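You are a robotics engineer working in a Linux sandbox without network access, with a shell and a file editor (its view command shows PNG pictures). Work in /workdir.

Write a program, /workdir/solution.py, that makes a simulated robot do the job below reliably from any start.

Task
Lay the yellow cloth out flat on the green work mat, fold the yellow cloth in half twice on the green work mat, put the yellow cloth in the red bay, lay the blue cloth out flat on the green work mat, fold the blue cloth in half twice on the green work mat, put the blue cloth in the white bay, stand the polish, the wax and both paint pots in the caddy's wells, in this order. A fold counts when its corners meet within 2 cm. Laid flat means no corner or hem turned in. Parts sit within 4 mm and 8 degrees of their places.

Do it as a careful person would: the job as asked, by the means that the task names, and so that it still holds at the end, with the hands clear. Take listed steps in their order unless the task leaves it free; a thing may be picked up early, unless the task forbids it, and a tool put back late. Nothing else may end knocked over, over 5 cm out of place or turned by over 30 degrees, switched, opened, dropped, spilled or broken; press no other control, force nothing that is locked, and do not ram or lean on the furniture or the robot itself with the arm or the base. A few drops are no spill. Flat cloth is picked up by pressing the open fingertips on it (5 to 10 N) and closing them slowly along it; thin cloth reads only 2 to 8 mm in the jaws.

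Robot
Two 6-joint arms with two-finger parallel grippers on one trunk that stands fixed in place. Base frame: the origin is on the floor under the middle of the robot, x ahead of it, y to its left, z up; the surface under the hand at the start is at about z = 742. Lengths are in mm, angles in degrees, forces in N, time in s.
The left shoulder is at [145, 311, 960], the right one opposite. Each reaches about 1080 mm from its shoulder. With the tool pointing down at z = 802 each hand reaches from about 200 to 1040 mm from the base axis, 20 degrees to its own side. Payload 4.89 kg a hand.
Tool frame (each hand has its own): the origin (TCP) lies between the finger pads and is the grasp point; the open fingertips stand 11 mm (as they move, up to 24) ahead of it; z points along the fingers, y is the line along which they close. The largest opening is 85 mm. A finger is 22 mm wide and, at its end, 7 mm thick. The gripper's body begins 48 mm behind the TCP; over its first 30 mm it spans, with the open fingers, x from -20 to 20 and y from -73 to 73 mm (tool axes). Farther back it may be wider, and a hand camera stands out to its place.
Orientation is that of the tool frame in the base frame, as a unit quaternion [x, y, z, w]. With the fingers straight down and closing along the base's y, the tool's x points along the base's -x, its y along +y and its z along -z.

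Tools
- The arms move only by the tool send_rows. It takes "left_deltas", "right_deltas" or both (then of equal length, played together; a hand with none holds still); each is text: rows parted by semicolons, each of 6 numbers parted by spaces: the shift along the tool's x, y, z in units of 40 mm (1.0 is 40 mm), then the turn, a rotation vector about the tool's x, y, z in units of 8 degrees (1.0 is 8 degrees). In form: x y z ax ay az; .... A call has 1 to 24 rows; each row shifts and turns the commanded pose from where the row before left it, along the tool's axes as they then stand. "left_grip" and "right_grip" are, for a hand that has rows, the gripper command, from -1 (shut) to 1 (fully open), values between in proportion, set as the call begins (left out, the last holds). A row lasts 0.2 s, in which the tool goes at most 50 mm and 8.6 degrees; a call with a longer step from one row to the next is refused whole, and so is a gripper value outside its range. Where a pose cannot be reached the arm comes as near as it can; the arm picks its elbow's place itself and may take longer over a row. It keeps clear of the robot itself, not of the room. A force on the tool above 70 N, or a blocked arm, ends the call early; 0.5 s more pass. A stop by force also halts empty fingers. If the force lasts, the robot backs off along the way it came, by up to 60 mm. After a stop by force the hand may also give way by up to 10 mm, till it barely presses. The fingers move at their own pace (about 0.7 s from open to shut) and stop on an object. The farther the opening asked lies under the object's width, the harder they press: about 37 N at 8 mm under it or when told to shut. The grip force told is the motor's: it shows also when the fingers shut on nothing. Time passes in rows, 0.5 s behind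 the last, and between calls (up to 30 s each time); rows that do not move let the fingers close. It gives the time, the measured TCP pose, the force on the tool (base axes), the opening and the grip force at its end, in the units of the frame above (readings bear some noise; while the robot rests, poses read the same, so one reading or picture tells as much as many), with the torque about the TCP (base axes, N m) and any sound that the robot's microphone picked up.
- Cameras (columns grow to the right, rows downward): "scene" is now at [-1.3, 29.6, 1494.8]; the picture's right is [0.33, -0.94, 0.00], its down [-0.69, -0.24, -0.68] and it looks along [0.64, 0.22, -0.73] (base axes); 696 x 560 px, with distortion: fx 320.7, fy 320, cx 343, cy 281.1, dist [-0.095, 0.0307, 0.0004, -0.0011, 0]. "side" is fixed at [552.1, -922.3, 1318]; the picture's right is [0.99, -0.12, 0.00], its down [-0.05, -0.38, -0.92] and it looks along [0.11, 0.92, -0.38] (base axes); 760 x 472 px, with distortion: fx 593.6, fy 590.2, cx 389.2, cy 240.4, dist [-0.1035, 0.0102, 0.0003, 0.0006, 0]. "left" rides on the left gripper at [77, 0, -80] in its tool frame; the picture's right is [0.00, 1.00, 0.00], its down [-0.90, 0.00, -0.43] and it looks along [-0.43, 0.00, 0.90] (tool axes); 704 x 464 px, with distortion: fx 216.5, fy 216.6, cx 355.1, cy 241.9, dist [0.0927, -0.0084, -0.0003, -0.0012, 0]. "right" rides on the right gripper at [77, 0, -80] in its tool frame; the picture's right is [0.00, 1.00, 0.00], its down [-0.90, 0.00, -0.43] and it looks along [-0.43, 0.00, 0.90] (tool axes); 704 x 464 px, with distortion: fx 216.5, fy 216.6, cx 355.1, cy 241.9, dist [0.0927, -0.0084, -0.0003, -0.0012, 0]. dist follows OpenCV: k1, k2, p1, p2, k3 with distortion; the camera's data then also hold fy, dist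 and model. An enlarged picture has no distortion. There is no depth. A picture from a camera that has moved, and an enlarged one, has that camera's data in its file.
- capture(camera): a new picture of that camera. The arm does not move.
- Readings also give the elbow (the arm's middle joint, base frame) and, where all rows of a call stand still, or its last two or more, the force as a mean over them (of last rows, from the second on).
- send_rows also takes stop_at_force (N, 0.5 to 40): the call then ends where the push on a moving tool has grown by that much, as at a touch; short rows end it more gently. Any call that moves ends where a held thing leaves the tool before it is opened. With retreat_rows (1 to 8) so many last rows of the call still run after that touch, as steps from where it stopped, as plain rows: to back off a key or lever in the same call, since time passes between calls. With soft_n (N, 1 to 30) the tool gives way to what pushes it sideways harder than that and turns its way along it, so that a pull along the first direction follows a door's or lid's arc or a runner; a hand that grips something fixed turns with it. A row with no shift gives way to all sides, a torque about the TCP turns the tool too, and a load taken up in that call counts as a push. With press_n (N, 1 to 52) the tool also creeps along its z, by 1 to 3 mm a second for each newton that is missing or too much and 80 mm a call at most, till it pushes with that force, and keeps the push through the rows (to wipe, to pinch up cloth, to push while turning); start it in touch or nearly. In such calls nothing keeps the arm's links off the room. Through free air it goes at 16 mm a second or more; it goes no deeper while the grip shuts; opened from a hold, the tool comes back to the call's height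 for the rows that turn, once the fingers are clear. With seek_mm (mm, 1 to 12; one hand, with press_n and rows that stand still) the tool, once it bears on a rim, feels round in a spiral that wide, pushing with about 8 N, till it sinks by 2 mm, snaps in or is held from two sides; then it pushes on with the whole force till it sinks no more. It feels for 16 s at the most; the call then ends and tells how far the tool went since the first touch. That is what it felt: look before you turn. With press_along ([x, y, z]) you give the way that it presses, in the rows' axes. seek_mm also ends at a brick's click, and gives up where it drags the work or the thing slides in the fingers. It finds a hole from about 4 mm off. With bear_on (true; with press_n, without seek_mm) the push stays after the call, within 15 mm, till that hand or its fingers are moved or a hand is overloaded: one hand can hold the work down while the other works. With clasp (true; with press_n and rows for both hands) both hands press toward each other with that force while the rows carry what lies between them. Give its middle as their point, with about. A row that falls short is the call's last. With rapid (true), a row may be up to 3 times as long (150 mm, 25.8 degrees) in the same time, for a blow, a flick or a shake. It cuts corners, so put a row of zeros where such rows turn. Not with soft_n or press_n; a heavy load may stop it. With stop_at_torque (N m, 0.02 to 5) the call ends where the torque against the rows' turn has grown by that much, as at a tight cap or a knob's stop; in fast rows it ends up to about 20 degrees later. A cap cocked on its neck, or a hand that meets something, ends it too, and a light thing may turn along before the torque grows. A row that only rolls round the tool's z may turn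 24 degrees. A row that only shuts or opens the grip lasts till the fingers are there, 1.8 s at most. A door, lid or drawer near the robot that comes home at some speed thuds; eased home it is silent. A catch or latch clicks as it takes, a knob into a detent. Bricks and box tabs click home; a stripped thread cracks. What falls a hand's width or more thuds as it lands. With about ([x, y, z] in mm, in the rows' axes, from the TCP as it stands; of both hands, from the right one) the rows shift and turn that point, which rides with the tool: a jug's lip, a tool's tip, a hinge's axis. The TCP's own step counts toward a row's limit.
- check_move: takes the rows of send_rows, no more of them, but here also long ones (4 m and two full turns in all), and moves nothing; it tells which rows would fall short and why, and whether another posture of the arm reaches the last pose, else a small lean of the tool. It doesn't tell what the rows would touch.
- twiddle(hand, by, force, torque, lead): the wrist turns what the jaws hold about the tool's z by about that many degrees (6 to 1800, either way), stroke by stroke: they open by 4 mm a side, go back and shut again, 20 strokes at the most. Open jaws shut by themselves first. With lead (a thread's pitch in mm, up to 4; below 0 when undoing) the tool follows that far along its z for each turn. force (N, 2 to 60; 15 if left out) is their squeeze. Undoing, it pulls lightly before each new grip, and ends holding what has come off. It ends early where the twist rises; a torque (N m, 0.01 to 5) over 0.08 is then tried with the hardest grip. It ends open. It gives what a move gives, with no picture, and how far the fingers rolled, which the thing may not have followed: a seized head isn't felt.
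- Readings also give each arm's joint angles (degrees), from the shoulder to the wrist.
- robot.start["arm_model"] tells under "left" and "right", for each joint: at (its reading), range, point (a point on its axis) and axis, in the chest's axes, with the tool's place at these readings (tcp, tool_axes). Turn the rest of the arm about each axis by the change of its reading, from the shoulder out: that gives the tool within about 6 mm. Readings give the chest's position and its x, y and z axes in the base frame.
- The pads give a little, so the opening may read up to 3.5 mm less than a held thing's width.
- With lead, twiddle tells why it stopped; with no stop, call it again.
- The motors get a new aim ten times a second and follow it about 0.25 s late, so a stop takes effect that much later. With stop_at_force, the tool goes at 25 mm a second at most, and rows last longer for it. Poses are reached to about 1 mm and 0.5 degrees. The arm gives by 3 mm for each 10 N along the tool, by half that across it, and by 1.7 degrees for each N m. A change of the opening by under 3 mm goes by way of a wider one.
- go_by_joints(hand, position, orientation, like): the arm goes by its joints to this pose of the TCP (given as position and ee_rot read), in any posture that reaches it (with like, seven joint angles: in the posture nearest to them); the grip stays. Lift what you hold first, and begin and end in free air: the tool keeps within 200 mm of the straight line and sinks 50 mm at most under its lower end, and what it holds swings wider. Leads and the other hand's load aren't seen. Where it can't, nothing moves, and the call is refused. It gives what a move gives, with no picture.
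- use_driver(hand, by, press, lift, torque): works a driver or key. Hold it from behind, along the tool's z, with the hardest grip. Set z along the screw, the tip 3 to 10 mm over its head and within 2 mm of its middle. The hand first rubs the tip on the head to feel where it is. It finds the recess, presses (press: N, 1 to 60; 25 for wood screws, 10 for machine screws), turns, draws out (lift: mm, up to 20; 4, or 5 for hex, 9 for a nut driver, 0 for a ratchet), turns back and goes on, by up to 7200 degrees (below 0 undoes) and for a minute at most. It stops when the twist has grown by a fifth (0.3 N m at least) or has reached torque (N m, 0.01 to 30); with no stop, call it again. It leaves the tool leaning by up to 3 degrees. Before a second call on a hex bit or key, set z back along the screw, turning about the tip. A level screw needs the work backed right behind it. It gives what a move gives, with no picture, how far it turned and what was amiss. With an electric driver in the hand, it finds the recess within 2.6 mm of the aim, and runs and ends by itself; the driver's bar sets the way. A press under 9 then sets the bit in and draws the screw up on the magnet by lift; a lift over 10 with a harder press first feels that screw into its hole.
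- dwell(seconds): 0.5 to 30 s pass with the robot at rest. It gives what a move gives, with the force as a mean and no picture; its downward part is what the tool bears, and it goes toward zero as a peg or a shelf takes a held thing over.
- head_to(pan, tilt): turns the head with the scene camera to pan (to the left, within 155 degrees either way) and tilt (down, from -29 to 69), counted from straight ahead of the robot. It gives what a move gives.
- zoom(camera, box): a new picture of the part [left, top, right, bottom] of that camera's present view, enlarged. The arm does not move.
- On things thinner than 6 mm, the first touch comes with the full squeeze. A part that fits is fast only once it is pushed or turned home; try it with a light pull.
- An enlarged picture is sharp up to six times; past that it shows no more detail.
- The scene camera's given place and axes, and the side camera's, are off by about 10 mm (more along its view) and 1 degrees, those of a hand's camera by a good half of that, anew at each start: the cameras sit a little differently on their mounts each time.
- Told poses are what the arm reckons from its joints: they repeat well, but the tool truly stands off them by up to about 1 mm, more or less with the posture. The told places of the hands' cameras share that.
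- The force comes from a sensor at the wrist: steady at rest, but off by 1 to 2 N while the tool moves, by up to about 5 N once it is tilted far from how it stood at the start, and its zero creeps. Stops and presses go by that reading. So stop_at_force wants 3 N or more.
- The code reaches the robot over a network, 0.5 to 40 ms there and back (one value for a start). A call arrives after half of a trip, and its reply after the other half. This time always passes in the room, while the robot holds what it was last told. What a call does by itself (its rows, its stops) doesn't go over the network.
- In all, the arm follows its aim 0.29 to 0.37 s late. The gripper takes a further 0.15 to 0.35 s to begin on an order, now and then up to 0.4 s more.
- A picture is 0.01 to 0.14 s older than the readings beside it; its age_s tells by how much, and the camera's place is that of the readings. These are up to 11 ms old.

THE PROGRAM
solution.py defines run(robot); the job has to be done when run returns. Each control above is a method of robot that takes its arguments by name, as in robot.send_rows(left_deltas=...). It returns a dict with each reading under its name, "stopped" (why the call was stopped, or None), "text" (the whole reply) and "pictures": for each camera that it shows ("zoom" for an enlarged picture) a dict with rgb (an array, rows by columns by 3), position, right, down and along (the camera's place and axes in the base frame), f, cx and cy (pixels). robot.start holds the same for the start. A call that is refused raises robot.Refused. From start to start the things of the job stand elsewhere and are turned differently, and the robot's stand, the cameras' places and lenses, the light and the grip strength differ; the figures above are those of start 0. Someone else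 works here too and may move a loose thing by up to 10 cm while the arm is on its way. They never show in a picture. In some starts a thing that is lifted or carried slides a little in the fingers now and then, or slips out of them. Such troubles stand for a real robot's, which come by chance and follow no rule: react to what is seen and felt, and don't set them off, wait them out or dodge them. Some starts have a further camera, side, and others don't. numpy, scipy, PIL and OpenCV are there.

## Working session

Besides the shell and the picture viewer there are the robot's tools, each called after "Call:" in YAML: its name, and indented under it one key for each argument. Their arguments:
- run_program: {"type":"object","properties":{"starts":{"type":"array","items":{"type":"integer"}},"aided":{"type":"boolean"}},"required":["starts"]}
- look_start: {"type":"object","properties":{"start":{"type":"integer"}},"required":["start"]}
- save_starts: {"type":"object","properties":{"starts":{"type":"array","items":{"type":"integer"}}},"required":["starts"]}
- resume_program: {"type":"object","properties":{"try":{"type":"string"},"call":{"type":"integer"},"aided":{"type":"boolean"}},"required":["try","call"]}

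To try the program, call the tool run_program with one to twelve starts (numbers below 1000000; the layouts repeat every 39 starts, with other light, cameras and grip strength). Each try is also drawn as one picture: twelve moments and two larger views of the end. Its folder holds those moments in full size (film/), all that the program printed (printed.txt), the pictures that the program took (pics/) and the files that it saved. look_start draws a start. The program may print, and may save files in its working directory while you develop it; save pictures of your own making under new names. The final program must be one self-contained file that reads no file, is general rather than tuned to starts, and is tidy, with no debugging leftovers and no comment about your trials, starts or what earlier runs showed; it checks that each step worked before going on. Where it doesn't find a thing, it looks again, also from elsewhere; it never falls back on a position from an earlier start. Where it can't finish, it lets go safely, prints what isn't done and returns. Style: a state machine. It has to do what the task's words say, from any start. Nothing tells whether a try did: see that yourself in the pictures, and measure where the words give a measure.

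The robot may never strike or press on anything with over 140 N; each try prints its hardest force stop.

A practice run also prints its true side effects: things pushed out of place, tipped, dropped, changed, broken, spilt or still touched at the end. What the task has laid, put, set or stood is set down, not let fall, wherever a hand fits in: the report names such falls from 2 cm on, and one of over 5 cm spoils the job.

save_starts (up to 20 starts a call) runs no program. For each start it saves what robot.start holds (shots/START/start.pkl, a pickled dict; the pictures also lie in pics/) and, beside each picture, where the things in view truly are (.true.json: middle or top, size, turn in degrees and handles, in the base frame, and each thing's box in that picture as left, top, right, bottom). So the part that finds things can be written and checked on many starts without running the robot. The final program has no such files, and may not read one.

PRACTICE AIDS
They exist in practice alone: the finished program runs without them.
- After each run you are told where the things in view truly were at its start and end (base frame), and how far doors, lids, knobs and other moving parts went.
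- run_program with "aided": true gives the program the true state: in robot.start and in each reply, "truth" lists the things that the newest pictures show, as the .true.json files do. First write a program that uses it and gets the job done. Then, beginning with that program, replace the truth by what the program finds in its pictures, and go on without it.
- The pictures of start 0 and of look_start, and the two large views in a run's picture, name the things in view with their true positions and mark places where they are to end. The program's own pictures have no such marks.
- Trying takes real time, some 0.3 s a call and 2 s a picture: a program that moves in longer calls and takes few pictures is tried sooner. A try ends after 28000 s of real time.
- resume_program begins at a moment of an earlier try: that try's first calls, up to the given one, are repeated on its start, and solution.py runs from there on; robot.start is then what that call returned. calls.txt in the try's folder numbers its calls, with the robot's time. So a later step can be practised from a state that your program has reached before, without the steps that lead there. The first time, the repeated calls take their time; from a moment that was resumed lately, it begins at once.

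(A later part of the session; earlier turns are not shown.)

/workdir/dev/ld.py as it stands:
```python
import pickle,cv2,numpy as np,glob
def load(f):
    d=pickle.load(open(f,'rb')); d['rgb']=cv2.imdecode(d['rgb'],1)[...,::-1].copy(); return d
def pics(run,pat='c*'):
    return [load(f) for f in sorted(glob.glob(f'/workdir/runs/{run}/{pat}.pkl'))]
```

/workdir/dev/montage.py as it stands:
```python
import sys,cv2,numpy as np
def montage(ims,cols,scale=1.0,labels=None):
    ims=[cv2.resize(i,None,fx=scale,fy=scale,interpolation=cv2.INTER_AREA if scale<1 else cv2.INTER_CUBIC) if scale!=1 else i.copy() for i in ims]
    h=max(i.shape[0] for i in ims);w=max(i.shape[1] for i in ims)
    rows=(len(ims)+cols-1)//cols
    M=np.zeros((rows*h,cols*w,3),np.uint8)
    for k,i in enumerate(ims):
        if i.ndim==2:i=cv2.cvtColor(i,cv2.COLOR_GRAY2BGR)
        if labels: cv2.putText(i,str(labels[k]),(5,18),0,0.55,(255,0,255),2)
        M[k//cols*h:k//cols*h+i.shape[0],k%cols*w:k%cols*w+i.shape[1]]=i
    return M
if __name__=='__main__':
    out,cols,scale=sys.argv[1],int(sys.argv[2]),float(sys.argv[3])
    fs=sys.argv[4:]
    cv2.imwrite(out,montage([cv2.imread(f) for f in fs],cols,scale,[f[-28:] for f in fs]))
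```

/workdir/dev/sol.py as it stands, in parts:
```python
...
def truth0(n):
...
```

```bash
cd /workdir; cat src/g_job.py; cat dev/main.py dev/dbg.py
```

```text
# ---------------------------------------------------------------- the job

MOST_STEPS, MOST_SETBACKS, MOST_LIFTS, MOST_FOLDS = 500, 30, 40, 5


def is_spread(outline):
    """Whether the cloth lies open and four-sided, if perhaps with pleats or a corner turned in."""
    filled = outline.open * SIDE ** 2 / max(cv2.contourArea(outline.corners.astype(np.float32)), 1)
    shorter, longer = sorted((outline.sides[::2].min(), outline.sides[1::2].min()))
    return outline.open > 0.76 and filled > 0.94 and outline.gaps.max() < 33 and shorter > 185 and longer > 222


def is_taut(outline):
    return outline.open > 0.985 and np.abs(outline.sides - SIDE - 4).max() < 11.5


def lies_at(outline, frame, tolerances):
    """Whether the cloth is within so many mm along and across the table, and degrees, of a frame."""
    return (np.abs([*(outline.frame.centre - frame.centre), outline.frame.yaw - frame.yaw]) < tolerances).all()


def is_strip(corners, gaps):
    sides = np.linalg.norm(np.diff(corners, axis=0), axis=1)
    return (np.abs(sides - [246, 125]) < 18).all() and gaps[1:3].max() < 14


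def is_square(cloth):
    """Whether the layers lie on one another: none sticks out, and no hem shows far inside the rim."""
    outline = cloth.outline
    return (outline is not None and np.abs(outline.sides - 125).max() < 14 and outline.gaps[:3].max() < 14
            and cloth.unevenness() < 0.048)


class Job:
    """The state machine: each state is a method that does one step and returns the next state."""

    def __init__(self, robot):
        self.robot = robot
        self.arms = Arms(robot)
        self.bench = Bench(self.arms)
        self.cloths = [Cloth(self.bench, colour) for colour in BAYS]
        self.flaws = []

    @property
    def cloth(self):
        return self.cloths[0]

    def run(self):
        state, setbacks = self.survey, 0
        for _ in range(MOST_STEPS):
            try:
                last = state  # DBG
                state = state()
                if NOTE(self, last, state): return  # DBG
            except (Setback, self.robot.Refused) as trouble:
                DBG('SETBACK', state.__name__, str(trouble)[:90], *[(self.arms.pose(h).round(), self.arms.width(h)) for h in HANDS])
                setbacks += 1
                state = self.recover
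            if state is None or setbacks > MOST_SETBACKS:
                break
        self.finish()

    def survey(self):
        self.bench.survey()
        return self.clear_mat

    def clear_mat(self):
        bench = self.bench
        if any(s.place is None for s in bench.supplies):
            bench.locate_supplies(bench.overviews())
        if not bench.in_the_way():
            return self.inspect
        bench.park(min(bench.in_the_way(), key=lambda s: (s.kind is not POLISH, -s.place[0])))
        return self.clear_mat

    def inspect(self):
        """Looks at the cloth and picks the step that brings it nearer to lying flat."""
        cloth = self.cloth
        outline = cloth.find()
        cloth.centre = outline.frame.centre
        x, y = self.bench.mat.offsets(cloth.centre)
        step = self.touch_up(outline) if is_spread(outline) and abs(x) < 130 and -20 < y < 250 else None
        if step is not None:
            cloth.touch_ups[step] += 1
            return step
        if cloth.lifts > MOST_LIFTS:
            return None
        return self.trail if y > 280 else self.spread

    def touch_up(self, outline):
        """The next step for a cloth that lies open, unless it has to be laid anew."""
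        cloth, tried = self.cloth, self.cloth.touch_ups
        turned_in = outline.gaps.max() > (10.5 if tried[self.turn_out] else 8.5)
        wrinkled = not is_taut(outline) or outline.open < 1.008 and tried[self.stretch] < 2
        if cloth.sense and wrinkled:
            return self.smooth
        if turned_in and outline.open > 0.97 and tried[self.turn_out] < 3 and tried[self.to_brink] < 6:
            return self.turn_out if lies_at(outline, cloth.brink(), [30, 14, 15]) else self.to_brink
        if not lies_at(outline, cloth.home(), [75, 40, 15]):
            return self.to_home if tried[self.to_home] < 3 else None
        if wrinkled and tried[self.stretch] < 3:
            return self.stretch
        cloth.near_misses += wrinkled or turned_in
        if (wrinkled or turned_in) and (cloth.near_misses < 5 or outline.open < 0.95) or tried[self.fold_once] > 1:
            return None
        if wrinkled or turned_in:
            self.flaws.append(f"the {cloth.colour} cloth did not come to lie quite flat")
        return self.fold_once

    def trail(self):
        self.cloth.trail(*self.cloth.choose_point())
        return self.inspect

    def spread(self):
        choice = self.cloth.choose_pair()
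        if choice is None:
            return self.trail
        self.cloth.spread(*choice)
        return self.inspect

    def smooth(self):
        self.cloth.smooth()
        return self.inspect

    def stretch(self):
        self.cloth.stretch()
        return self.inspect

    def to_brink(self):
        self.cloth.glide(self.cloth.brink())
        return self.inspect

    def to_home(self):
        self.cloth.glide(self.cloth.home())
        return self.inspect

    def turn_out(self):
        self.cloth.turn_out()
        return self.inspect

    def fold_once(self):
        self.bench.check_caddy()
        self.cloth.fold_once()
        return self.fold_twice

    def fold_twice(self):
        cloth = self.cloth
        cloth.folds += 1
        corners = cloth.look_at_strip()
        STRIP(self, corners)  # DBG
        if not is_strip(corners, cloth.outline.gaps) and cloth.folds < MOST_FOLDS:
            self.arms.withdraw([RIGHT])
            return self.inspect
        cloth.fold_twice(corners)
        return self.check_square

    def check_square(self):
        cloth = self.cloth
        cloth.centre = np.mean([self.arms.pose(h)[:2] for h in HANDS], axis=0) + [10, -55]
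        if cloth.look(cloth.centre, 130, 200, 6) is None or cloth.outline.open > 0.35:
            return self.inspect
        return self.put_away if is_square(cloth) or cloth.folds >= MOST_FOLDS else self.trail

    def put_away(self):
        self.cloth.put_away()
        return self.check_bay

    def check_bay(self):
        cloth, bay = self.cloth, self.cloth.bay()
        outline = cloth.look(bay.centre, 120, 200, 10)
        NOTE(self, self.check_bay, self.check_bay); DBG('   bay', outline and (bay.offsets(outline.rim).min(0), bay.offsets(outline.rim).max(0)))  # DBG
        if outline is None or np.abs(bay.offsets(outline.rim)).max() > BAY_HALF + 5:
            return self.inspect
        if not is_square(cloth):
            if cloth.folds < MOST_FOLDS:
                return self.trail
            self.flaws.append(f"the corners of the {cloth.colour} cloth may not meet within 2 cm")
        self.cloths.pop(0)
        return self.inspect if self.cloths else self.stow

    def stow(self):
        bench = self.bench
        supply = next((s for s in bench.supplies if not s.stowed), None)
        if supply is None:
            return None
        if supply.place is None:
            bench.locate_supplies(bench.overviews())
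        if supply.place is None:
            raise Setback(f"the {supply.kind.name} is not to be seen")
        bench.stow(supply)
        return self.stow

    def recover(self):
        if self.bench.caddy is None:
            return self.survey
        self.release()
        return self.clear_mat if self.cloths else self.stow

    def release(self):
        """Sets down what the hands hold, lets go of it, and parts the hands."""
        arms, mat = self.arms, self.bench.mat
        shut = {h: arms.pose(h) for h in HANDS if arms.width(h) < 15}
        if any(arms.width(h) > 0.5 and p[2] > 40 for h, p in shut.items()):
            room = min(min(mat.offsets(p[:2])[0] + 150, p[2]) for p in shut.values())
            with suppress(Setback):
                arms.follow([{h: np.r_[p[:2] - turned([max(room, 0), 0], mat.yaw), 30, p[3:]]
                              for h, p in shut.items()}], step=20)
        self.bench.put_down()
        for hand in HANDS:
            with suppress(Setback):
                if arms.width(hand) < 60:
                    arms.withdraw([hand], arms.width(hand) + 22)
        if hand_gap(arms.aims) < 30:
            arms.move(RIGHT, raised(shifted(arms.aims[RIGHT], [0, -140]), 60), step=20)

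    def finish(self):
        """Takes the hands clear, and tells what is not done."""
        with suppress(Setback, self.robot.Refused):
            if self.bench.caddy is not None:
                self.release()
                self.arms.travel({LEFT: self.bench.vantage(self.bench.mat.at([-40, 200]), 220),
                                  RIGHT: self.bench.aside()}, 85)
        self.flaws += [f"the {cloth.colour} cloth is not folded and in its bay" for cloth in self.cloths]
        self.flaws += [f"the {s.kind.name} is not in its well" for s in self.bench.supplies if not s.stowed]
        DBG('END', self.flaws)
        print("Not done: " + "; ".join(dict.fromkeys(self.flaws)) if self.flaws else "Done.")
def run(robot):
    Job(Spy(robot)).run()

import pickle, time
np.set_printoptions(suppress=True, precision=1, linewidth=200)
class Spy:
    """dev wrapper: counts calls, keeps truth, saves pictures"""
    def __init__(s, robot):
        SPY.append(s); s._r=robot; s.start=robot.start; s.Refused=robot.Refused; s.calls=0; s.truth={}; s.last=dict(robot.start); s.pots=[]
        s._note(robot.start,'start')
        if 'left_position' not in s.start:
            s.start=dict(s.dwell(seconds=0.5))
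    def _note(s,rep,name):
        s.last.update(rep)
        T=rep.get('truth') or []
        for t in T: s.truth[t['name']]=t
        if T: s.pots=[t for t in T if t['name']=='paint pot'] or s.pots
        for c,p in (rep.get('pictures') or {}).items():
            d=dict(p); d['rgb']=cv2.imencode('.png',np.ascontiguousarray(p['rgb'][...,::-1]))[1]
            d['truth']=dict(s.truth); d['pots']=s.pots; d['tag']=getattr(s,'tag','') if 'tag' in s.__dict__ else ''
            d['readings']={k:v for k,v in s.last.items() if k.startswith(('left_','right_','time'))}
            pickle.dump(d,open(f'c{s.calls:04d}_{c}.pkl','wb'))
    def __getattr__(s,n):
        f=getattr(s._r,n)
        def g(**kw):
            rep=f(**kw); s.calls+=1; s._note(rep,n)
            if n=='send_rows':
                o={k:v for k,v in kw.items() if 'deltas' not in k}
                for h in HANDS:
                    if h+'_deltas' in kw:
                        r=np.array([x.split() for x in kw[h+'_deltas'].split(';')],float)
                        print(s.calls,rep['time_s'],h[0],len(r),r[:,:3].sum(0)*40,o,'->',np.array(rep[h+'_position'])-[0,0,766],'F',rep[h+'_wrist_force'],'m',rep.get(h+'_mean force',[0,0,'-'])[2],'w',rep[h+'_width'],(rep['stopped'] or '')[:60],file=TRACE,flush=True)
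                x=[l for l in rep['text'].split('\n') if l and not l.startswith(('left_','right_','chest','head','time','stops so')) and 'joints allow' not in l and 'as was asked' not in l]
                if x: DBG('      TEXT',x)
            return rep
        return g
    def st(s,h,tag=''):
        L=s.last; print(tag,'c',s.calls,'t',L['time_s'],h[0],L[h+'_position'],'F',L[h+'_wrist_force'],'w',L[h+'_width'])
    def cl(s,n='yellow cloth',tag=''):
        t=s.truth[n]; print('   ',tag,'c',s.calls,np.array(t['own_corners']).astype(int).tolist(),t['lies_open'],t['top_z']); return np.array(t['own_corners'])
LOG=open('log.txt','w')
SPY=[]; TRACE=open('trace.txt','w')
def DBG(*a):
    s=SPY[0] if SPY else None
    print(f'[{s.calls} {s.last["time_s"]:.0f}s]' if s else '',*a,file=LOG,flush=True)
def TIPS(S,tag,hand='left',box=(280,205,430,345)):
    S.tag='t '+tag; S.zoom(camera=hand,box=list(box)); S.tag=''
def OC(S,col='yellow'):
    return np.array(S.truth[col+' cloth']['own_corners'])-[0,0,742]
def pairs(c):
    D=np.linalg.norm(c[:,None]-c,axis=-1); return np.array([D[0,1],D[1,2],D[2,3],D[3,0],D[0,2],D[1,3]]).round().astype(int)
def TRUE(C,tag):
    S=SPY[0]; TIPS(S,tag); TIPS(S,tag,'right')
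    if C.colour+' cloth' in S.truth: c=OC(S,C.colour); DBG('  ',tag,[C.arms.width(h) for h in HANDS],pairs(c),'z',c[:,2])
def NOTE(J,last,nxt):
    S=SPY[0]; B=J.bench; n=last.__name__
    pickle.dump((B.eye.mount,B.mat.centre,B.mat.yaw,B.caddy.centre,B.caddy.yaw,[s.place for s in B.supplies]),open('state.pk' if J.cloths else 'state2.pk','wb')) if B.caddy else 0
    if nxt and J.cloths and J.cloth.outline and (n in('inspect','check_square') or last==nxt and n=='check_bay'):
        o=J.cloth.outline; t=S.truth.get(J.cloth.colour+' cloth')
        c=OC(S,J.cloth.colour) if t else None; big=o.open>.85 or n!='inspect'
        DBG(J.cloth.colour[0].upper(),n,'>',nxt.__name__,f'{o.open:.2f}',*((o.sides.round(),o.gaps.round(),f'u{100*J.cloth.unevenness():.1f}') if big else ()),'T',*((t['lies_open'],'' if not big else np.linalg.norm(c[:,None,:2]-o.corners,axis=-1).min(0).round() if n=='inspect' else pairs(c).max()) if t else ()))
    t=S.truth.get('polishing caddy')
    if t:
        c=np.array(t['centre'][:2])
        if not CAD or norm(CAD[-1]-c)>2: CAD.append(c); len(CAD)>1 and DBG('   CADDY moved',c-CAD[-2],'in',n,'believed',B.caddy.centre-c)
    if n=='stow': DBG('stow',[s.stowed for s in B.supplies])
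    return S.last['time_s']>TMAX or STOP(J,n,nxt and nxt.__name__)
CAD=[]
def STRIP(J,k):
    S=SPY[0]; C=J.cloth; K=J.bench.caddy; t=C.colour+' cloth' in S.truth
    DBG('   strip',K.offsets(k).ravel().round(),np.linalg.norm(np.diff(k,axis=0),axis=1).round(),C.outline.gaps[1:].round(),*(('T',np.sort(pairs(OC(S,C.colour)))[:2],np.c_[K.offsets(OC(S,C.colour)[:,:2]),OC(S,C.colour)[:,2]].round().ravel()) if t else ()))
TMAX=1100; STOP=lambda J,a,b:False
def IMB(C,G,k):
    A=C.arms; m={h:(tool_frame(A.pose(h))[1].T@A.readings[h+'_moment'])[0] for h in G}
    C.imb={h:round(100*(m[h]-C.imb[h])) for h in G} if k else m
SLOW=False
```

```bash
cd /workdir; cat src/e_bench.py src/d_outline.py
```

```text
# ---------------------------------------------------------------- the bench and its supplies

class Supply:
    def __init__(self, kind, well_y):
        self.kind, self.well_y = kind, well_y
        self.place = None
        self.stowed = False


class Bench:
    """Knows where the mat, the caddy and the supplies are, and handles the supplies."""

    def __init__(self, arms):
        self.arms = arms
        self.eye = Eye(arms)
        self.mat = self.caddy = None
        self.supplies = [Supply(kind, y) for kind, y in WELLS]

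    def vantage(self, xy, height, yaw=0.0):
        p = self.arms.leaned(LEFT, pose(xy, height, yaw))
        if p is None:
            raise Setback("no place to look from")
        return p

    def aside(self):
        """Where the right hand waits, out of the left one's way and sight."""
        return pose([430, self.mat.centre[1] - 420], 200, 50)

    def room_at(self, place):
        """Whether fingers can work there: on the table, clear of the caddy's walls and of the supplies."""
        offsets = self.caddy.offsets(place)
        in_bay = min(np.abs(offsets - bay).max() for bay in BAYS.values()) < BAY_HALF - 35
        return (self.mat.offsets(place)[0] > 15 - MAT_HALF[0]
                and (in_bay or (np.abs(offsets) - CADDY_HALF).max() > 35)
                and all(norm(s.place - place) > s.kind.radius + 55 for s in self.loose()))

    def free_depth(self):
        """How far behind its middle the mat is free of supplies."""
        return min((self.mat.offsets(s.place)[0] - s.kind.radius for s in self.loose()), default=260.0)

    def overviews(self):
        views = []
        for offset, height, yaw in (((30, 120), 320, 0), ((20, 90), 320, 75), ((120, 140), 220, 0),
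                                    ((20, 40), 320, -75), ((0, -130), 200, -90)):
            self.arms.travel({LEFT: self.vantage(self.mat.at(offset), height, yaw), RIGHT: RIGHT_REST}, 85)
            views.append(self.eye.whole())
        return views

    def survey(self):
        """Finds the mat, calibrates the camera on it, and finds the caddy and the supplies."""
        robot = self.arms.robot
        self.mat = find_mat(View(robot.capture(camera="scene")["pictures"]["scene"]))
        for pan in (15, 40, -15):
            if self.mat is None:
                self.arms.travel({RIGHT: RIGHT_REST})
                robot.head_to(pan=pan, tilt=50)
                self.mat = find_mat(View(robot.capture(camera="scene")["pictures"]["scene"]))
        if self.mat is None:
            raise Setback("the mat is not to be seen")
        pictures = [view.picture for view in self.overviews()]
        self.eye.mount, self.mat, agreement = calibrate(pictures, self.mat)
        if agreement < 0.7:
            raise Setback("the pictures of the mat disagree")
        self.arms.wall_y = self.mat.centre[1] + WALL_OFFSET
        views = [View(picture, self.eye.mount) for picture in pictures]
        self.locate_caddy(views[::-1], Frame(self.mat.at(CADDY_OFFSET), self.mat.yaw))
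        self.locate_supplies(views)

    def locate_caddy(self, views, near):
        for view in views:
            caddy = find_caddy(view, near)
            if caddy is not None:
                self.caddy = caddy
                return
        raise Setback("the caddy is not to be seen")

    def check_caddy(self):
        """Finds the caddy anew, in case it has been moved."""
        def views():
            for offset, height in (((50, 50), 130), ((-20, 90), 220), ((60, 120), 280)):
                self.arms.travel({LEFT: self.vantage(self.caddy.at(offset), height), RIGHT: self.aside()}, 85)
                yield self.eye.whole()

        self.locate_caddy(views(), self.caddy)

    def loose(self):
        """The supplies that are known to stand outside the caddy."""
        return [s for s in self.supplies if not s.stowed and s.place is not None]

    def locate_supplies(self, views):
        taken = [(self.caddy.at([0, y]), 35) for _, y in WELLS]
        for supply in self.supplies:
            if not supply.stowed:
                supply.place = find_supply(views, supply.kind, self.mat.at([90, 150]), (310, 300), 1.5, taken)
                if supply.place is not None:
                    taken.append((supply.place, supply.kind.radius))

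    def level(self, xy):
        """The height of the surface there: the caddy's floor, the mat or the table."""
        if (np.abs(self.caddy.offsets(xy)) < CADDY_HALF).all():
            return CADDY_FLOOR
        return 0.0 if (np.abs(self.mat.offsets(xy)) < MAT_HALF).all() else -2.0

    def sight(self, kind, near, yaw, half=25):
        """Looks closely for such a thing standing near a place."""
        foot = self.level(near)
        top = foot + kind.height
        self.arms.travel({LEFT: self.vantage(near, top + 80, yaw)}, 85)
        view = self.eye.enlarged(near, half + kind.lid + 12, top)
        lifted = kind._replace(height=top, band_height=kind.band_height + foot)
        return find_supply([view], lifted, near, half, 0.7)

    def grips(self, supply, goal=None):
        """The pose to take a supply with most room for the fingers, and the same at the goal."""
        others = [s for s in self.loose() if s is not supply]
        choices = []
        for yaw in range(-120, 91, 15):
            ends = [pose(xy, self.level(xy) + supply.kind.grip + lift, yaw)
                    for lift in (0, 55) for xy in (supply.place, supply.place if goal is None else goal)]
            ends = self.arms.pitched(LEFT, ends, 24)
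            if ends is None:
                continue
            jaws = supply.place + np.outer([-1, 1], heading(yaw + 90)) * (supply.kind.radius + 28)
            gaps = [gap_to_segment(s.place, *jaws) - s.kind.radius for s in others]
            gaps.extend((np.abs(self.caddy.offsets(jaws)) - CADDY_HALF).max(axis=1))
            choices.append((min(gaps + [35]) - 0.6 * abs(ends[0][4]) - 0.02 * abs(yaw), ends[:2]))
        return max(choices, key=lambda choice: choice[0])[1] if choices else None

    def take(self, supply, goal=None):
        """Grips a supply where a last look finds it; returns the poses that grips() gives."""
        kind = supply.kind
        ends = self.grips(supply, goal)
        if ends is None:
            raise Setback(f"the {kind.name} is out of reach")
        supply.place = self.sight(kind, supply.place, ends[0][3])
        if supply.place is None:
            raise Setback(f"the {kind.name} is no longer where it was")
        grip = np.r_[supply.place, ends[0][2:]]
        self.arms.move(LEFT, raised(grip, kind.height - kind.grip + 10), opening=2 * kind.radius + 22)
        if self.arms.feel(LEFT, grip, 5, 5):
            raise Setback(f"the fingers met something beside the {kind.name}")
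        self.arms.stay([LEFT], 2, opening=2 * kind.radius - 10)
        if not self.holds(kind):
            raise Setback(f"the fingers missed the {kind.name}")
        return grip, ends[1]

    def holds(self, kind):
        return abs(self.arms.width(LEFT) + 1 - 2 * kind.radius) < 4

    def carry_height(self, supply, start, goal):
        """How high a supply's foot must be to pass over what stands along a straight way."""
        tops = [s.kind.height for s in self.loose() if s is not supply
                and gap_to_segment(s.place, start, goal) < s.kind.radius + supply.kind.radius + 24]
        way = np.linspace(start, goal, 30)
        if (np.abs(self.caddy.offsets(way)) < CADDY_HALF + supply.kind.radius + 15).all(axis=1).any():
            tops.append(CADDY_TOP + 14)
        return max(tops, default=0) + 8

    def let_go(self, kind):
        self.arms.stay([LEFT], 2, opening=2 * kind.radius + 14)
        self.arms.move(LEFT, raised(self.arms.pose(LEFT), kind.height - kind.grip + 12), step=20)

    def put_down(self):
        """Stands a supply that is still in the fingers on a free part of the mat."""
        kind = next((kind for kind, _ in WELLS if self.holds(kind)), None)
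        if kind is None or self.arms.readings["left_grip_force"] < 3:
            return
        held = self.arms.aims[LEFT]
        spot = max(self.mat.at(grid([-40, 40], 80, 80).reshape(-1, 2)),
                   key=lambda p: min([norm(s.place - p) for s in self.loose()] + [100]) - 0.01 * norm(p - held[:2]))
        goal = pose(spot, kind.grip - 12, *held[3:])
        self.arms.travel({LEFT: raised(goal, CLEAR)})
        self.arms.move(LEFT, raised(goal, 30), step=20)
        self.arms.feel(LEFT, goal, 2, 4)
        self.let_go(kind)
        for supply in self.supplies:
            supply.place = None

    def needed_depth(self):
        """How far behind its middle the cloths need the mat."""
        return max(198.0, 717 - self.mat.centre[0])

    def in_the_way(self):
        return [s for s in self.loose() if self.mat.offsets(s.place)[0] - s.kind.radius < self.needed_depth()]

    def set_down(self, supply, offsets):
        """Stands a supply at the first of these places on the mat that is free and in reach."""
        spot = next((p for p in self.mat.at(offsets)
                     if all(norm(s.place - p) > 72 for s in self.loose() if s is not supply)
                     and self.arms.pitched(LEFT, [pose(p, 80)], 16) and self.grips(supply, p)), None)
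        if spot is None:
            raise Setback(f"no room for the {supply.kind.name}")
        grip, goal = self.take(supply, spot)
        lift = self.carry_height(supply, supply.place, spot)
        supply.place = None
        self.arms.follow([{LEFT: raised(grip, lift), "step": 20}, {LEFT: raised(goal, lift)},
                          {LEFT: raised(goal, 5), "step": 20}], step=30)
        self.arms.feel(LEFT, raised(goal, -1), 2, 4)
        at = self.arms.pose(LEFT)
        self.let_go(supply.kind)
        supply.place = self.sight(supply.kind, spot, goal[3])
        if supply.place is None:
            raise Setback(f"the {supply.kind.name} does not stand where it was put")
        aside = turned(supply.place - at[:2], -goal[3])
        DBG('  e', aside, goal[3:5])
        if norm(aside) < 4:
            self.eye.mount[0] -= 0.4 * aside[1]

    def park(self, supply):
        """Stands a supply behind the part of the mat that the cloths need."""
        def cost(offset):
            spot = self.mat.at(offset)
            return 2 * self.carry_height(supply, supply.place, spot) + 0.1 * norm(spot - supply.place) - offset[0]

        depths = [x for x in (275, 255, 240, 225) if x - supply.kind.radius > self.needed_depth() + 4]
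        self.set_down(supply, sorted(itertools.product(depths, range(-130, 191, 80)), key=cost))

    def stow(self, supply):
        """Stands a supply in its well."""
        arms, kind, yaw = self.arms, supply.kind, self.caddy.yaw + 90
        lane = 75 if arms.reaches(LEFT, pose(self.caddy.at([90, supply.well_y]), 50, yaw)) else -75
        gate = self.caddy.at([lane, CADDY_HALF[1] + 70])
        upright = self.grips(supply)
        if upright is None or upright[0][4]:
            self.set_down(supply, self.mat.offsets(gate) + [[0, 0], [0, 80], [-lane, 0], [-lane, 80]])
        well = self.caddy.at([0, supply.well_y])
        arms.travel({LEFT: self.vantage(well, CADDY_TOP + 80, yaw)}, 85)
        well = find_well(self.eye.enlarged(well, 45, CADDY_TOP), kind, well, 12)
        if well is None:
            raise Setback(f"the well for the {kind.name} is not to be seen")
        self.caddy.centre += well - self.caddy.at([0, supply.well_y])
        grip = self.take(supply)[0]
        ahead = (grip - arms.pose(LEFT))[:2] @ heading(grip[3])
        low = kind.grip + self.carry_height(supply, grip[:2], gate)
        high = max(low, kind.grip + CADDY_TOP + 20)
        supply.place = None
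        arms.follow([{LEFT: pose(grip, low, grip[3]), "step": 20}, {LEFT: pose(gate, low, grip[3])},
                     {LEFT: pose(gate, low, yaw)}, {LEFT: pose(gate, high, yaw)},
                     {LEFT: pose(self.caddy.at([lane, supply.well_y]), high, yaw)},
                     {LEFT: pose(well, high, yaw)}], step=35)
        self.insert(kind, pose(well - ahead * heading(yaw), kind.grip + CADDY_FLOOR, yaw))
        self.let_go(kind)
        seen = self.sight(kind, well, yaw, 6)
        DBG('  seen', None if seen is None else seen - well)
        if seen is None or norm(seen - well) > 4:
            raise Setback(f"the {kind.name} does not stand in its well")
        supply.stowed = True

    def insert(self, kind, seated):
        """Lowers the held supply into a well, trying places round about while it meets the rim."""
        tries = [(1.8 * (i + j % 2 / 2), 1.5 * j) for i in range(-4, 5) for j in range(-1, 2)]
        for offset in sorted(tries, key=lambda o: np.hypot(o[0], 1.5 * o[1])):
            goal = shifted(seated, turned(offset, seated[3]))
            self.arms.move(LEFT, raised(goal, CADDY_TOP + 3), step=10)
            self.arms.feel(LEFT, goal, 2.5, 5)
            DBG('  ins', self.arms.pose(LEFT) - seated, self.arms.force(LEFT))
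            if self.arms.pose(LEFT)[2] < seated[2] + 9:
                return
            self.arms.move(LEFT, raised(self.arms.pose(LEFT), 4), step=10, rest=0)
        raise Setback(f"the {kind.name} does not go into its well")


# ---------------------------------------------------------------- a cloth's outline

SIDE = 250.0
Vertex = namedtuple("Vertex", "index place inward angle corner")


def ramp(value, zero, one):
    return float(np.clip((value - zero) / (one - zero), 0, 1))


def cloth_rim(view, colour, centre, half, caddy, height=2.0):
    """The rim of the largest patch of that colour: anticlockwise, a point to each mm."""
    points = grid(centre, half, 1.0)
    top = cv2.GaussianBlur(view.sample(at_height(points, height), balanced(view.rgb)), (0, 0), 0.8)
    over_caddy = (np.abs(caddy.offsets(points)) < CADDY_HALF + 12).all(axis=-1)
    mask = colour_mask(top, colour, np.where(over_caddy, 1.0, 0.55)).astype(np.uint8)
    mask = cv2.morphologyEx(cv2.medianBlur(mask, 3), cv2.MORPH_CLOSE, np.ones((3, 3)))
    mask = largest_patch(mask)
    if mask.sum() < 3000:
        return None
    contour = cv2.findContours(mask.astype(np.uint8), cv2.RETR_EXTERNAL, cv2.CHAIN_APPROX_NONE)[0][0]
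    rim = gaussian_filter1d(points[contour[:, 0, 1], contour[:, 0, 0]], 1.0, axis=0, mode="wrap")
    if cv2.contourArea(rim.astype(np.float32), oriented=True) < 0:
        rim = rim[::-1]
    run = np.r_[0, np.cumsum(np.linalg.norm(np.diff(rim, axis=0), axis=1))]
    return np.column_stack([np.interp(np.arange(run[-1]), run, column) for column in rim.T])


def unevenness(view, frame, half):
    """The contrast of the strongest hem or crease that crosses a rectangle."""
    top = view.sample(at_height(frame.at(grid([0, 0], half, 0.5)), 8)).astype(np.float32)
    level = np.log(top.sum(axis=-1) + 10)
    return float(np.percentile(np.abs(cv2.GaussianBlur(level, (0, 0), 1.2) - cv2.GaussianBlur(level, (0, 0), 4)), 99.3))


class Outline:
    """What a cloth's rim, seen from above, tells about how it lies."""

    def __init__(self, rim):
        self.rim = rim
        self.contour = rim.astype(np.float32)
        self.open = cv2.contourArea(self.contour) / SIDE ** 2
        centre, size, angle = cv2.minAreaRect(self.contour)
        self.frame = Frame(centre, wrap(angle, 90))
        self.half = np.abs(self.frame.offsets(rim)).max(axis=0)
        self.vertices = self._vertices()
        self.corners = self._corners()
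        self.sides = np.linalg.norm(np.roll(self.corners, -1, axis=0) - self.corners, axis=1)
        self.gaps = np.array([max(-self.depth(corner), 0) for corner in self.corners])

    def _chords(self, near, far):
        def ahead(by):
            return np.roll(self.rim, -by, axis=0) @ [1, 1j]
        return ahead(-near) - ahead(-far), ahead(far) - ahead(near)

    def _turning(self, near, far):
        before, after = self._chords(near, far)
        return np.angle(after / before, deg=True)

    def _vertices(self):
        """The rim's points, each with how much it looks like one of the cloth's own corners."""
        turning, fine, wide = self._turning(0, 12), self._turning(1, 7), self._turning(4, 24)
        before, after = self._chords(3, 20)
        vertices = []
        for i in np.flatnonzero((turning > 24) & (turning == maximum_filter1d(turning, 29, mode="wrap"))):
            inward = 1j * (before[i] / abs(before[i]) + after[i] / abs(after[i]))
            corner = ramp(fine[i], 50, 75) * ramp(wide[i], 55, 78) * (0.4 + 0.6 * ramp(wide[i], 135, 108))
            vertices.append(Vertex(i, self.rim[i], unit([inward.real, inward.imag]), 180 - wide[i], corner))
        return vertices

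    def depth(self, point):
        """How far inside the rim a point lies."""
        return cv2.pointPolygonTest(self.contour, (float(point[0]), float(point[1])), True)

    def waviness(self, a, b):
        """How far the rim between two vertices strays from the straight line, on its straighter side."""
        gaps = np.roll(gap_to_segment(self.rim, a.place, b.place), -a.index)
        return min(part.max() for part in np.split(gaps, [(b.index - a.index) % len(gaps)]))

    def gap(self, point):
        return float(np.linalg.norm(self.rim - point, axis=1).min())

    def crossing(self, point, direction):
        """The rim's point next to a point, on the line through it in that direction."""
        offsets = np.abs(turned(self.rim - point, -bearing(direction)))
        return self.rim[(offsets @ [1, 8]).argmin()]

    def _corners(self):
        """Where the hems of a four-sided cloth meet or would meet, anticlockwise from the near right."""
        corners = self.frame.at(SQUARE * self.half)
        for corner in corners:
            rim = np.roll(self.rim, -np.linalg.norm(self.rim - corner, axis=1).argmin(), axis=0)
            skip = int(min(8 + 1.5 * self.gap(corner), len(rim) / 12))
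            span = len(rim) // 12
            (a, p), (b, q) = (cv2.fitLine(hem.astype(np.float32), cv2.DIST_L1, 0, 0.01, 0.01).reshape(2, 2)
                              for hem in (rim[skip:skip + span], rim[-skip - span:-skip]))
            if abs(across(a) @ b) > 0.8:
                corner[:] = p + a * ((q - p) @ across(b)) / (a @ across(b))
        return corners
```

```bash
cd /workdir; cat src/b_survey.py src/c_things.py; cat dev/mock.py; cat /tmp/t3.py; cat dev/mk.sh dev/log.sh; cat /tmp/sq.py
```

```text
# ---------------------------------------------------------------- colours

HUES = {"red": (-18, 18, 0.45), "yellow": (38, 80, 0.5), "green": (100, 168, 0.14),
        "teal": (165, 200, 0.3), "blue": (184, 228, 0.34)}       # from, to, least saturation
MAT_COLOUR = np.array([0.74, 1.0, 0.86])


def colour_mask(rgb, colour, strictness=1.0):
    hue, saturation, value = cv2.split(cv2.cvtColor(rgb.astype(np.float32), cv2.COLOR_RGB2HSV))
    low, high, least = HUES[colour]
    return ((hue - low) % 360 < high - low) & (saturation > least * strictness) & (value > 25)


def balanced(rgb):
    """The picture without its colour cast, judged by the mat."""
    mat = rgb[colour_mask(rgb, "green")]
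    if len(mat) < 2000:
        return rgb.astype(np.float32)
    seen = np.median(mat, axis=0)
    return (rgb * (MAT_COLOUR * seen[1] / seen)).astype(np.float32)


def grid(centre, half, pitch):
    """Plane points round a centre: rows go along x, columns along y."""
    half = np.broadcast_to(half, 2)
    axes = [c + pitch * np.arange(-int(h / pitch), int(h / pitch) + 1) for c, h in zip(centre, half)]
    return np.stack(np.meshgrid(*axes, indexing="ij"), axis=-1)


def largest_patch(mask):
    count, labels, stats, _ = cv2.connectedComponentsWithStats(mask.astype(np.uint8))
    return labels == 1 + stats[1:, cv2.CC_STAT_AREA].argmax() if count > 1 else labels > 0


def peak(profiles):
    """Each row's highest value and its place, to a fraction of a sample."""
    at = np.clip(profiles.argmax(axis=1), 1, profiles.shape[1] - 2)
    a, b, c = (profiles[np.arange(len(profiles)), at + k] for k in (-1, 0, 1))
    return b, at + np.clip((c - a) / 2 / np.maximum(2 * b - a - c, 1e-9), -1, 1)


# ---------------------------------------------------------------- the mat

class Frame:
    """The place and turn of something that lies on the table."""

    def __init__(self, centre, yaw=0.0):
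        self.centre, self.yaw = np.array(centre, float), float(yaw)

    def at(self, offsets):
        return self.centre + turned(offsets, self.yaw)

    def offsets(self, points):
        return turned(np.asarray(points, float) - self.centre, -self.yaw)


def find_mat(view):
    """The mat's rough place, from a picture of the whole table."""
    pitch = 5.0
    points = grid([700, 100], [650, 900], pitch)
    top = view.sample(at_height(points, 0))
    found = (colour_mask(top, "green") | colour_mask(top, "red")).astype(np.float32)
    cover = cv2.blur(found, tuple((2 * MAT_HALF[::-1] / pitch).astype(int)),
                     borderType=cv2.BORDER_CONSTANT)
    if cover.max() < 0.4:
        return None
    return Frame(points[cover > 0.99 * cover.max()].mean(axis=0))


def mat_edge_pixels(view, mat, reach):
    """Pixels on the mat's edges, each with its edge's outward normal in the mat's frame."""
    steps = np.linspace(-reach - 8, reach + 8, int(2 * reach + 17))
    pixels, normals = [], []
    for normal in np.array([[1.0, 0], [-1, 0], [0, 1]]):
        along = np.linspace(-0.96, 0.96, 60)[:, None] * across(normal)
        lines = ((normal + along) * MAT_HALF)[:, None] + steps[:, None] * normal
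        points = at_height(mat.at(lines), 0)
        rgb = view.sample(points).astype(np.float32)
        green = cv2.GaussianBlur(rgb[..., 1] - (rgb[..., 0] + rgb[..., 2]) / 2, (9, 1), 1.5)
        at = np.clip(peak(-np.gradient(green, axis=1))[1], 7, len(steps) - 8)
        rows, inner, outer = np.arange(len(at)), at.astype(int) - 6, at.astype(int) + 7
        is_mat, shown = colour_mask(rgb, "green"), view.shows(points)
        good = (is_mat[rows, inner] & ~is_mat[rows, outer] & shown[rows, inner] & shown[rows, outer]
                & (np.abs(steps[0] + at) < reach))
        edge = lines[:, 0] + at[:, None] * normal
        pixels.append(view.pixels(at_height(mat.at(edge[good]), 0)))
        normals.append(np.tile(normal, (good.sum(), 1)))
    return np.concatenate(pixels), np.concatenate(normals)


def calibrate(pictures, mat):
    """Fits the hand camera's mount and the mat's frame to the mat's edges in several pictures.

    Returns both, and the share of the edge points that agree with them.
    """
    fit = np.r_[np.zeros(6), mat.centre, mat.yaw]
    for reach in (60, 25, 8, 5):
        edges = [mat_edge_pixels(View(p, fit[:6]), Frame(fit[6:8], fit[8]), reach) for p in pictures]

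        def misses(x):
            frame = Frame(x[6:8], x[8])
            gaps = [((frame.offsets(View(p, x[:6]).ground(pixels)) - normals * MAT_HALF)
                     * normals).sum(axis=1) for p, (pixels, normals) in zip(pictures, edges)]
            return np.concatenate(gaps + [x[:3] / 4, x[3:6] / 0.5])

        fit = least_squares(misses, fit, loss="soft_l1" if reach > 10 else "cauchy",
                            f_scale=reach / 10).x
    agreeing = np.abs(misses(fit)) < 1.5
    return fit[:6], Frame(fit[6:8], fit[8]), agreeing.sum() / max(len(agreeing), 200)


# ---------------------------------------------------------------- the caddy and its supplies

Kind = namedtuple("Kind", "name radius height lid grip band band_height")
POLISH = Kind("polish", 16.5, 88.0, 9.7, 30.0, "blue", 35.0)
WAX = Kind("wax", 22.0, 36.0, 22.0, 20.0, "green", 14.0)
POT = Kind("paint pot", 12.5, 40.0, 11.4, 20.0, "teal", 24.0)

CADDY_OFFSET = np.array([13.0, -192.0])         # where it usually stands in the mat's frame
CADDY_HALF = np.array([202.0, 88.0])
CADDY_TOP, CADDY_FLOOR = 20.0, 4.0
BAYS = {"yellow": np.array([-114.0, 0.0]), "blue": np.array([114.0, 0.0])}
BAY_HALF = 83.0
WELLS = ((POLISH, 58.5), (WAX, -56.3), (POT, -13.8), (POT, 19.1))


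def ring_score(image, radius):
    """For each pixel, how well the image's edges follow a circle round it (1 at best)."""
    level = np.log(cv2.GaussianBlur(image.astype(np.float32), (0, 0), 0.8) + 20)
    slope = cv2.Sobel(level, -1, 1, 0) + 1j * cv2.Sobel(level, -1, 0, 1)
    field = (slope ** 2).sum(axis=-1) / ((np.abs(slope) ** 2).sum(axis=-1) + 0.25)
    span = np.arange(-int(radius) - 3, int(radius) + 4)
    spot = span + 1j * span[:, None]
    ring = np.exp(-0.5 * (np.abs(spot) - radius) ** 2)
    kernel = ring / ring.sum() * np.exp(2j * np.angle(spot))
    return sum(cv2.filter2D(part(field).astype(np.float32), -1, part(kernel).astype(np.float32))
               for part in (np.real, np.imag))


def disc_mean(values, radius):
    disc = cv2.getStructuringElement(cv2.MORPH_ELLIPSE, (2 * int(radius) + 1,) * 2)
    return cv2.filter2D(values.astype(np.float32), -1, disc / disc.sum())


def supply_score(view, kind, points, pitch):
    """How well the picture fits such a thing standing at each point, and where it can tell."""
    tops = at_height(points, kind.height)
    top = view.sample(tops)
    _, saturation, value = cv2.split(cv2.cvtColor(top.astype(np.float32), cv2.COLOR_RGB2HSV))
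    if kind.name == POLISH.name:
        lid_like = value < 55
    else:
        lid_like = (saturation < 0.3) & ~colour_mask(top, "green") & (value > 50)
    score = np.maximum(ring_score(top, kind.lid / pitch), 0) * disc_mean(lid_like, 0.85 * kind.lid / pitch)
    toward = view.place[:2] - points
    distance = np.linalg.norm(toward, axis=-1, keepdims=True) + 1e-6
    side = view.sample(at_height(points + kind.radius * toward / distance, kind.band_height))
    banded = disc_mean(colour_mask(side, kind.band), 2 / pitch)
    aslant = np.clip(((distance[..., 0] - kind.radius) / (view.place[2] - MAT_Z) - 0.12) / 0.15, 0, 1)
    score *= 1 - 0.55 * aslant * (1 - np.minimum(2 * banded, 1))
    return score, disc_mean(view.shows(tops), kind.lid / pitch + 2) > 0.99


def summit(score, points, pitch):
    """The place of a score's highest hill."""
    near = np.linalg.norm(points - points.reshape(-1, 2)[score.argmax()], axis=-1) < 4 * pitch
    weight = np.maximum(score - 0.8 * score.max(), 0) * near
    return (points * weight[..., None]).sum(axis=(0, 1)) / weight.sum()


def find_supply(views, kind, centre, half, pitch, taken=()):
    """Where near the centre a thing of that kind stands, outside the taken (place, radius) discs."""
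    points = grid(centre, np.add(half, kind.lid + 5), pitch)
    scores, shown = map(np.array, zip(*(supply_score(v, kind, points, pitch) for v in views)))
    score = (scores * shown).sum(axis=0) / np.maximum(shown.sum(axis=0), min(len(views), 2))
    for place, radius in taken:
        score[np.linalg.norm(points - place, axis=-1) < radius + 0.6 * kind.radius] = 0
    return summit(score, points, pitch) if score.max() > 0.25 else None


def find_well(view, kind, near, half):
    """The mouth of the empty well for that kind."""
    pitch = 0.5
    points = grid(near, half + kind.radius + 5, pitch)
    score = ring_score(view.sample(at_height(points, CADDY_TOP - 1)), (kind.radius + 1) / pitch)
    score[np.linalg.norm(points - near, axis=-1) > half] = 0
    return summit(score, points, pitch) if score.max() > 0.2 else None


def caddy_by_wells(view, near):
    """The frame of the caddy by its two large wells, while they are empty."""
    wells = [find_well(view, kind, near.at([0, y]), 15) for kind, y in WELLS[:2]]
    if wells[0] is None or wells[1] is None:
        return None
    yaw = bearing(wells[0] - wells[1]) - 90
    caddy = Frame(wells[0] - turned([0, WELLS[0][1]], yaw), yaw)
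    return caddy if norm(caddy.at([0, WELLS[1][1]]) - wells[1]) < 4 else None


def find_caddy(view, near):
    """The frame of the caddy: roughly by the red bay, then by the wells."""
    points = grid(near.at(BAYS["yellow"]), 220, 2.0)
    red = colour_mask(view.sample(at_height(points, CADDY_TOP / 2)), "red")
    red = cv2.morphologyEx(red.astype(np.uint8), cv2.MORPH_OPEN, np.ones((3, 3))) > 0
    bay = largest_patch(disc_mean(red, 25) > 0.01) & red
    if bay.sum() < 300:
        return caddy_by_wells(view, near)
    centre, _, angle = cv2.minAreaRect(points[bay].astype(np.float32))
    yaw = near.yaw + wrap(angle - near.yaw, 90)
    return caddy_by_wells(view, Frame(centre - turned(BAYS["yellow"], yaw), yaw)) or caddy_by_wells(view, near)
exec(open('/workdir/dev/sol.py').read())
DBG=lambda *a:None; TIPS=lambda *a:None; SPY=[type('S',(),{})()]
class MA(Arms):
    def __init__(s,m): s.wall_y=m[1]+545; s.aims={LEFT:pose([m[0],m[1]+100],300),RIGHT:pose([430,m[1]-420],200,50)}; s.rec=[]
    def width(s,h): return 2.0
    def force(s,h): return np.array([0,0,np.clip(6*(2.5-s.aims[h][2]),0,6)])
    def pose(s,h): return s.aims[h].copy()
    def _send(s,tracks,opening,options):
        for i in range(1,len(next(iter(tracks.values())))):
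            s.aims.update({h:t[i] for h,t in tracks.items()}); s.rec.append(dict(s.aims))
    def rep(s):
        R=s.rec; s.rec=[]; W=lambda p:(tool_frame(p)[0]-242*tool_frame(p)[1][:,2])
        return f"n{len(R)} gap {min(hand_gap(r) for r in R):.0f} bad {[sum(not s.reaches(h,r[h]) for r in R) for h in HANDS]} st {[round(max(arm_shape(h,r[h])[1] for r in R)) for h in HANDS]} wx {min(W(r[RIGHT])[0] for r in R):.0f}"
def world(m):
    A=MA(m); B=Bench.__new__(Bench); B.arms=A; B.mat=Frame(m); B.caddy=Frame(np.add(m,CADDY_OFFSET)); B.supplies=[]; return A,B
def rect(c,half,yaw=0):
    k=Frame(c,yaw).at(SQUARE*half); return Outline(np.vstack([np.linspace(a,b,int(norm(b-a)),endpoint=False) for a,b in zip(k,np.roll(k,-1,0))]))
MATS=[(490,95),(490,195),(490,295),(540,145),(540,245),(590,195),(640,45),(640,195),(640,245),(690,195),(740,145)]
exec(open('/workdir/dev/mock.py').read()); SLOW=False
for m in MATS:
    A,B=world(m); C=Cloth(B,'yellow'); out=[]
    def tr(n,f):
        try: f(); r=A.rep().split(' st ')[0]; out.append(n+' '+r.split(' ',1)[1].replace('bad [0, 0]',''))
        except Setback as e: out.append(n+' FAIL'); A.rec=[]
        A.aims={LEFT:pose([m[0],m[1]+100],300),RIGHT:B.aside()}
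    for i in range(4):
        C.outline=rect(C.home().centre,127); C.outline.gaps[i]=16; tr(f'b{i}',lambda:C.glide(C.brink()))
    g=C.brink(); C.outline=rect(g.centre,127,44); C.outline.gaps[2]=16; tr('to',C.turn_out)
    C.outline=rect(C.home().centre,127,44); tr('h+',lambda:C.glide(C.home())); C.outline=rect(C.home().centre,127,-44); tr('h-',lambda:C.glide(C.home()))
    for d in (-1,1):
        k=Frame(C.home().centre).at(SQUARE*125+[[0,-5*d],[0,5*d],[0,5*d],[0,-5*d]]); C.outline=Outline(np.vstack([np.linspace(a,b,int(norm(b-a)),endpoint=False) for a,b in zip(k,np.roll(k,-1,0))])); tr('st',C.stretch)
    C.overweight=lambda h:0; C.outline=rect(C.home().centre,127); tr('f1',C.fold_once)
    C.outline=rect(B.caddy.at([max(78,624-B.caddy.centre[0])-63,250]),64); tr('pa',C.put_away)
    print(m,' | '.join(out).replace('gap ',''))
#!/bin/bash
cd /workdir; cat src/*.py dev/dbg.py "$@" > solution.py; python3 -m pyflakes solution.py 2>/dev/null | head; python3 -c "import ast;ast.parse(open('/workdir/solution.py').read())"; date
#!/bin/bash
for r in /workdir/runs/$1*; do echo "== $(basename $r)"; sed 's/np.float64(\([^)]*\))/\1/g; s/array(\([^)]*\))/\1/g; s/\. /  /g; s/\.,/,/g; s/\.\]/]/g; s/  */ /g; s/\(\.[0-9][0-9]\)[0-9]*/\1/g' $r/log.txt | grep -E "${2:-.}" | cut -c1-${3:-220}; done
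exec(open('/workdir/dev/sol.py').read())
import re
for r in sorted(glob.glob('/workdir/runs/'+sys.argv[1]+'*')):
    st=pickle.load(open(r+'/state.pk','rb')); K=Frame(st[3],st[4])
    for l in open(r+'/log.txt'):
        m=re.match(r'\[(\d+) .*?(strip|check_square|check_bay|> fold_once)',l)
        if not m: continue
        c=int(m[1]); f=f'{r}/c{c:04d}_zoom.pkl'
        if not os.path.exists(f): continue
        d=pickle.load(open(f,'rb')); col=d['tag'].split()[1]; k=np.array(d['truth'][col+' cloth']['own_corners'])
        o=np.c_[K.offsets(k[:,:2]),k[:,2]-742]
        if 'once' in m[2]:
            z=o[:,:2]-o[:,:2].mean(0); order=[np.argmax(z@s) for s in ([1,1],[-1,1],[-1,-1],[1,-1])]; print(r[-7:],c,col[0],'FL NL NR FR = k',*order); continue
        o=o[order]
        if m[2]=='strip': print('     strip NL-FL',(o[1]-o[0]).round().astype(int),'NR-FR',(o[2]-o[3]).round().astype(int),end='')
        else: print('  |',m[2][6:8],*[(x-[*o[0,:2],0]).round().astype(int) for x in o],end='')
        sys.stdout.flush()
        if m[2]=='check_bay' or '> trail' in l: print()
```

```bash
cd /workdir; cat dev/ed.py; cat dev/sol.py; ls shots | head -50 | tr '\n' ' '; python3 - <<'E'
import json,glob,numpy as np
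for s in range(39):
    fs=glob.glob(f'/workdir/shots/{s}/pics/*scene*.true.json')
    if not fs: continue
    T=json.load(open(fs[0])); T=T if isinstance(T,list) else T.get('things',T)
    d={t['name']:t for t in T}
    if s==0: print(d['blue cloth'])
    m=[t for n,t in d.items() if 'mat' in n][0]
    b=d.get('blue cloth')
    if b: print(s,(np.array(b['centre'][:2])-m['centre'][:2]).round(),np.array(b['size'][:2]).round(),end=' | ')
E
```

```text
def sub(f,a,b,n=1):
    f='/workdir/src/'+f if not f.startswith('/') else f
    s=open(f).read(); assert a in s,(f,a); open(f,'w').write(s.replace(a,b,n))
def between(f,a,b,new):
    f='/workdir/src/'+f if not f.startswith('/') else f
    s=open(f).read(); i=s.index(a); j=s.index(b,i+1) if b else len(s); open(f,'w').write(s[:i]+new+s[j:])
import glob,sys
sys.path.insert(0,'/workdir/dev')
exec(''.join(open(f).read() for f in sorted(glob.glob('/workdir/src/*.py'))))
from ld import *
from montage import montage
import os,pickle,json,time
np.set_printoptions(suppress=True, precision=1, linewidth=200)
def runs(p): return sorted([r for r in os.listdir('/workdir/runs') if r.startswith(p)],key=lambda r:(r[:3],int(r.split('start')[1].split('_')[0])))
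def truth0(n):
    T={};pots=[]
    for f in glob.glob(f'/workdir/shots/{n%39}/pics/*.true.json'):
        J=json.load(open(f)); J=J if isinstance(J,list) else J.get('things',J)
        for t in J:
            T[t['name']]=t
            if t['name']=='paint pot' and t['centre'] not in [p['centre'] for p in pots]: pots.append(t)
    T['pots']=pots
    return T
def draw_outline(view,colour,centre,half=230,truth=None,scale=1.0,height=2.0):
    g=grid(centre,half,1/scale); im=view.sample(at_height(g,height))[...,::-1].copy()
    P=lambda q:(int(round((q[1]-g[0,0,1])*scale)),int(round((q[0]-g[0,0,0])*scale)))
    rim=cloth_rim(view,colour,centre,half+60,Frame(np.add(truth['green work mat']['top'][:2],CADDY_OFFSET)),height); o=None
    if rim is not None:
        o=Outline(rim)
        for v in o.vertices:
            cv2.line(im,P(v.place-3*v.inward),P(v.place-12*v.inward),(0,0,255),1)
            cv2.putText(im,f'{v.corner*9.9:.0f}',P(v.place-20*v.inward+[4,-5]),0,.4,(255,255,255),1)
    if truth:
        for c in truth[colour+' cloth']['own_corners']: cv2.circle(im,P(c),4,(255,0,255),1)
    return im,o
0 1 10 11 12 13 14 15 16 17 18 19 2 20 21 22 23 24 25 26 27 28 29 3 30 31 32 33 34 35 36 37 38 4 5 6 7 8 9 {'name': 'blue cloth', 'centre': [834.0, 586.0, 755.0], 'corners': [[963.0, 546.0, 741.0], [925.0, 649.0, 752.0], [729.0, 586.0, 747.0], [732.0, 544.0, 748.0]], 'top_z': 787.0, 'own_corners': [[729.0, 586.0, 747.0], [820.0, 567.0, 743.0], [963.0, 546.0, 741.0], [814.0, 678.0, 742.0]], 'lies_open': 0.32, 'box': [254, 202, 302, 244]}Traceback (most recent call last):
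  File "<stdin>", line 10, in <module>
KeyError: 'centre'
```

```bash
cd /workdir; python3 - <<'E'
exec(open('/workdir/dev/sol.py').read())
for s in range(39):
    T=truth0(s); m=np.array(T['green work mat']['top'][:2]); b=T.get('blue cloth')
    if b:
        p=np.array(b['corners']+b['own_corners'])[:,:2]-m; print(s,p.min(0).astype(int),p.max(0).astype(int),end=' | ')
E
```

```text
0 [ 39 349] [273 483] | 1 [ -2 327] [226 480] | 2 [ 63 345] [279 500] | 3 [ 71 361] [240 481] | 4 [ 46 352] [301 496] | 5 [ 75 371] [238 513] | 6 [ 97 311] [319 489] | 7 [ 68 313] [240 470] | 8 [ 15 376] [225 535] | 9 [ 87 311] [297 480] | 10 [ 69 343] [281 509] | 11 [ 82 329] [320 490] | 12 [ 94 316] [330 487] | 13 [ 45 353] [268 485] | 14 [ 15 330] [258 468] | 15 [ 17 365] [264 494] | 16 [ 55 290] [275 443] | 17 [ 26 348] [257 508] | 18 [ 50 304] [269 485] | 19 [ 57 322] [276 478] | 20 [ 54 334] [284 495] | 21 [ 19 310] [237 491] | 22 [ 70 338] [300 495] | 23 [ 60 340] [299 476] | 24 [ 59 330] [271 478] | 25 [ 86 366] [306 517] | 26 [ 62 332] [266 481] | 27 [ 15 359] [262 477] | 28 [109 341] [329 489] | 29 [ 53 313] [266 483] | 30 [ 19 326] [249 452] | 31 [ 57 336] [296 481] | 32 [ 53 295] [274 470] | 33 [ 76 324] [295 499] | 34 [ 56 325] [267 487] | 35 [ 33 319] [235 480] | 36 [ 68 318] [303 484] | 37 [ 79 371] [320 512] | 38 [  9 361] [236 522] | 
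```

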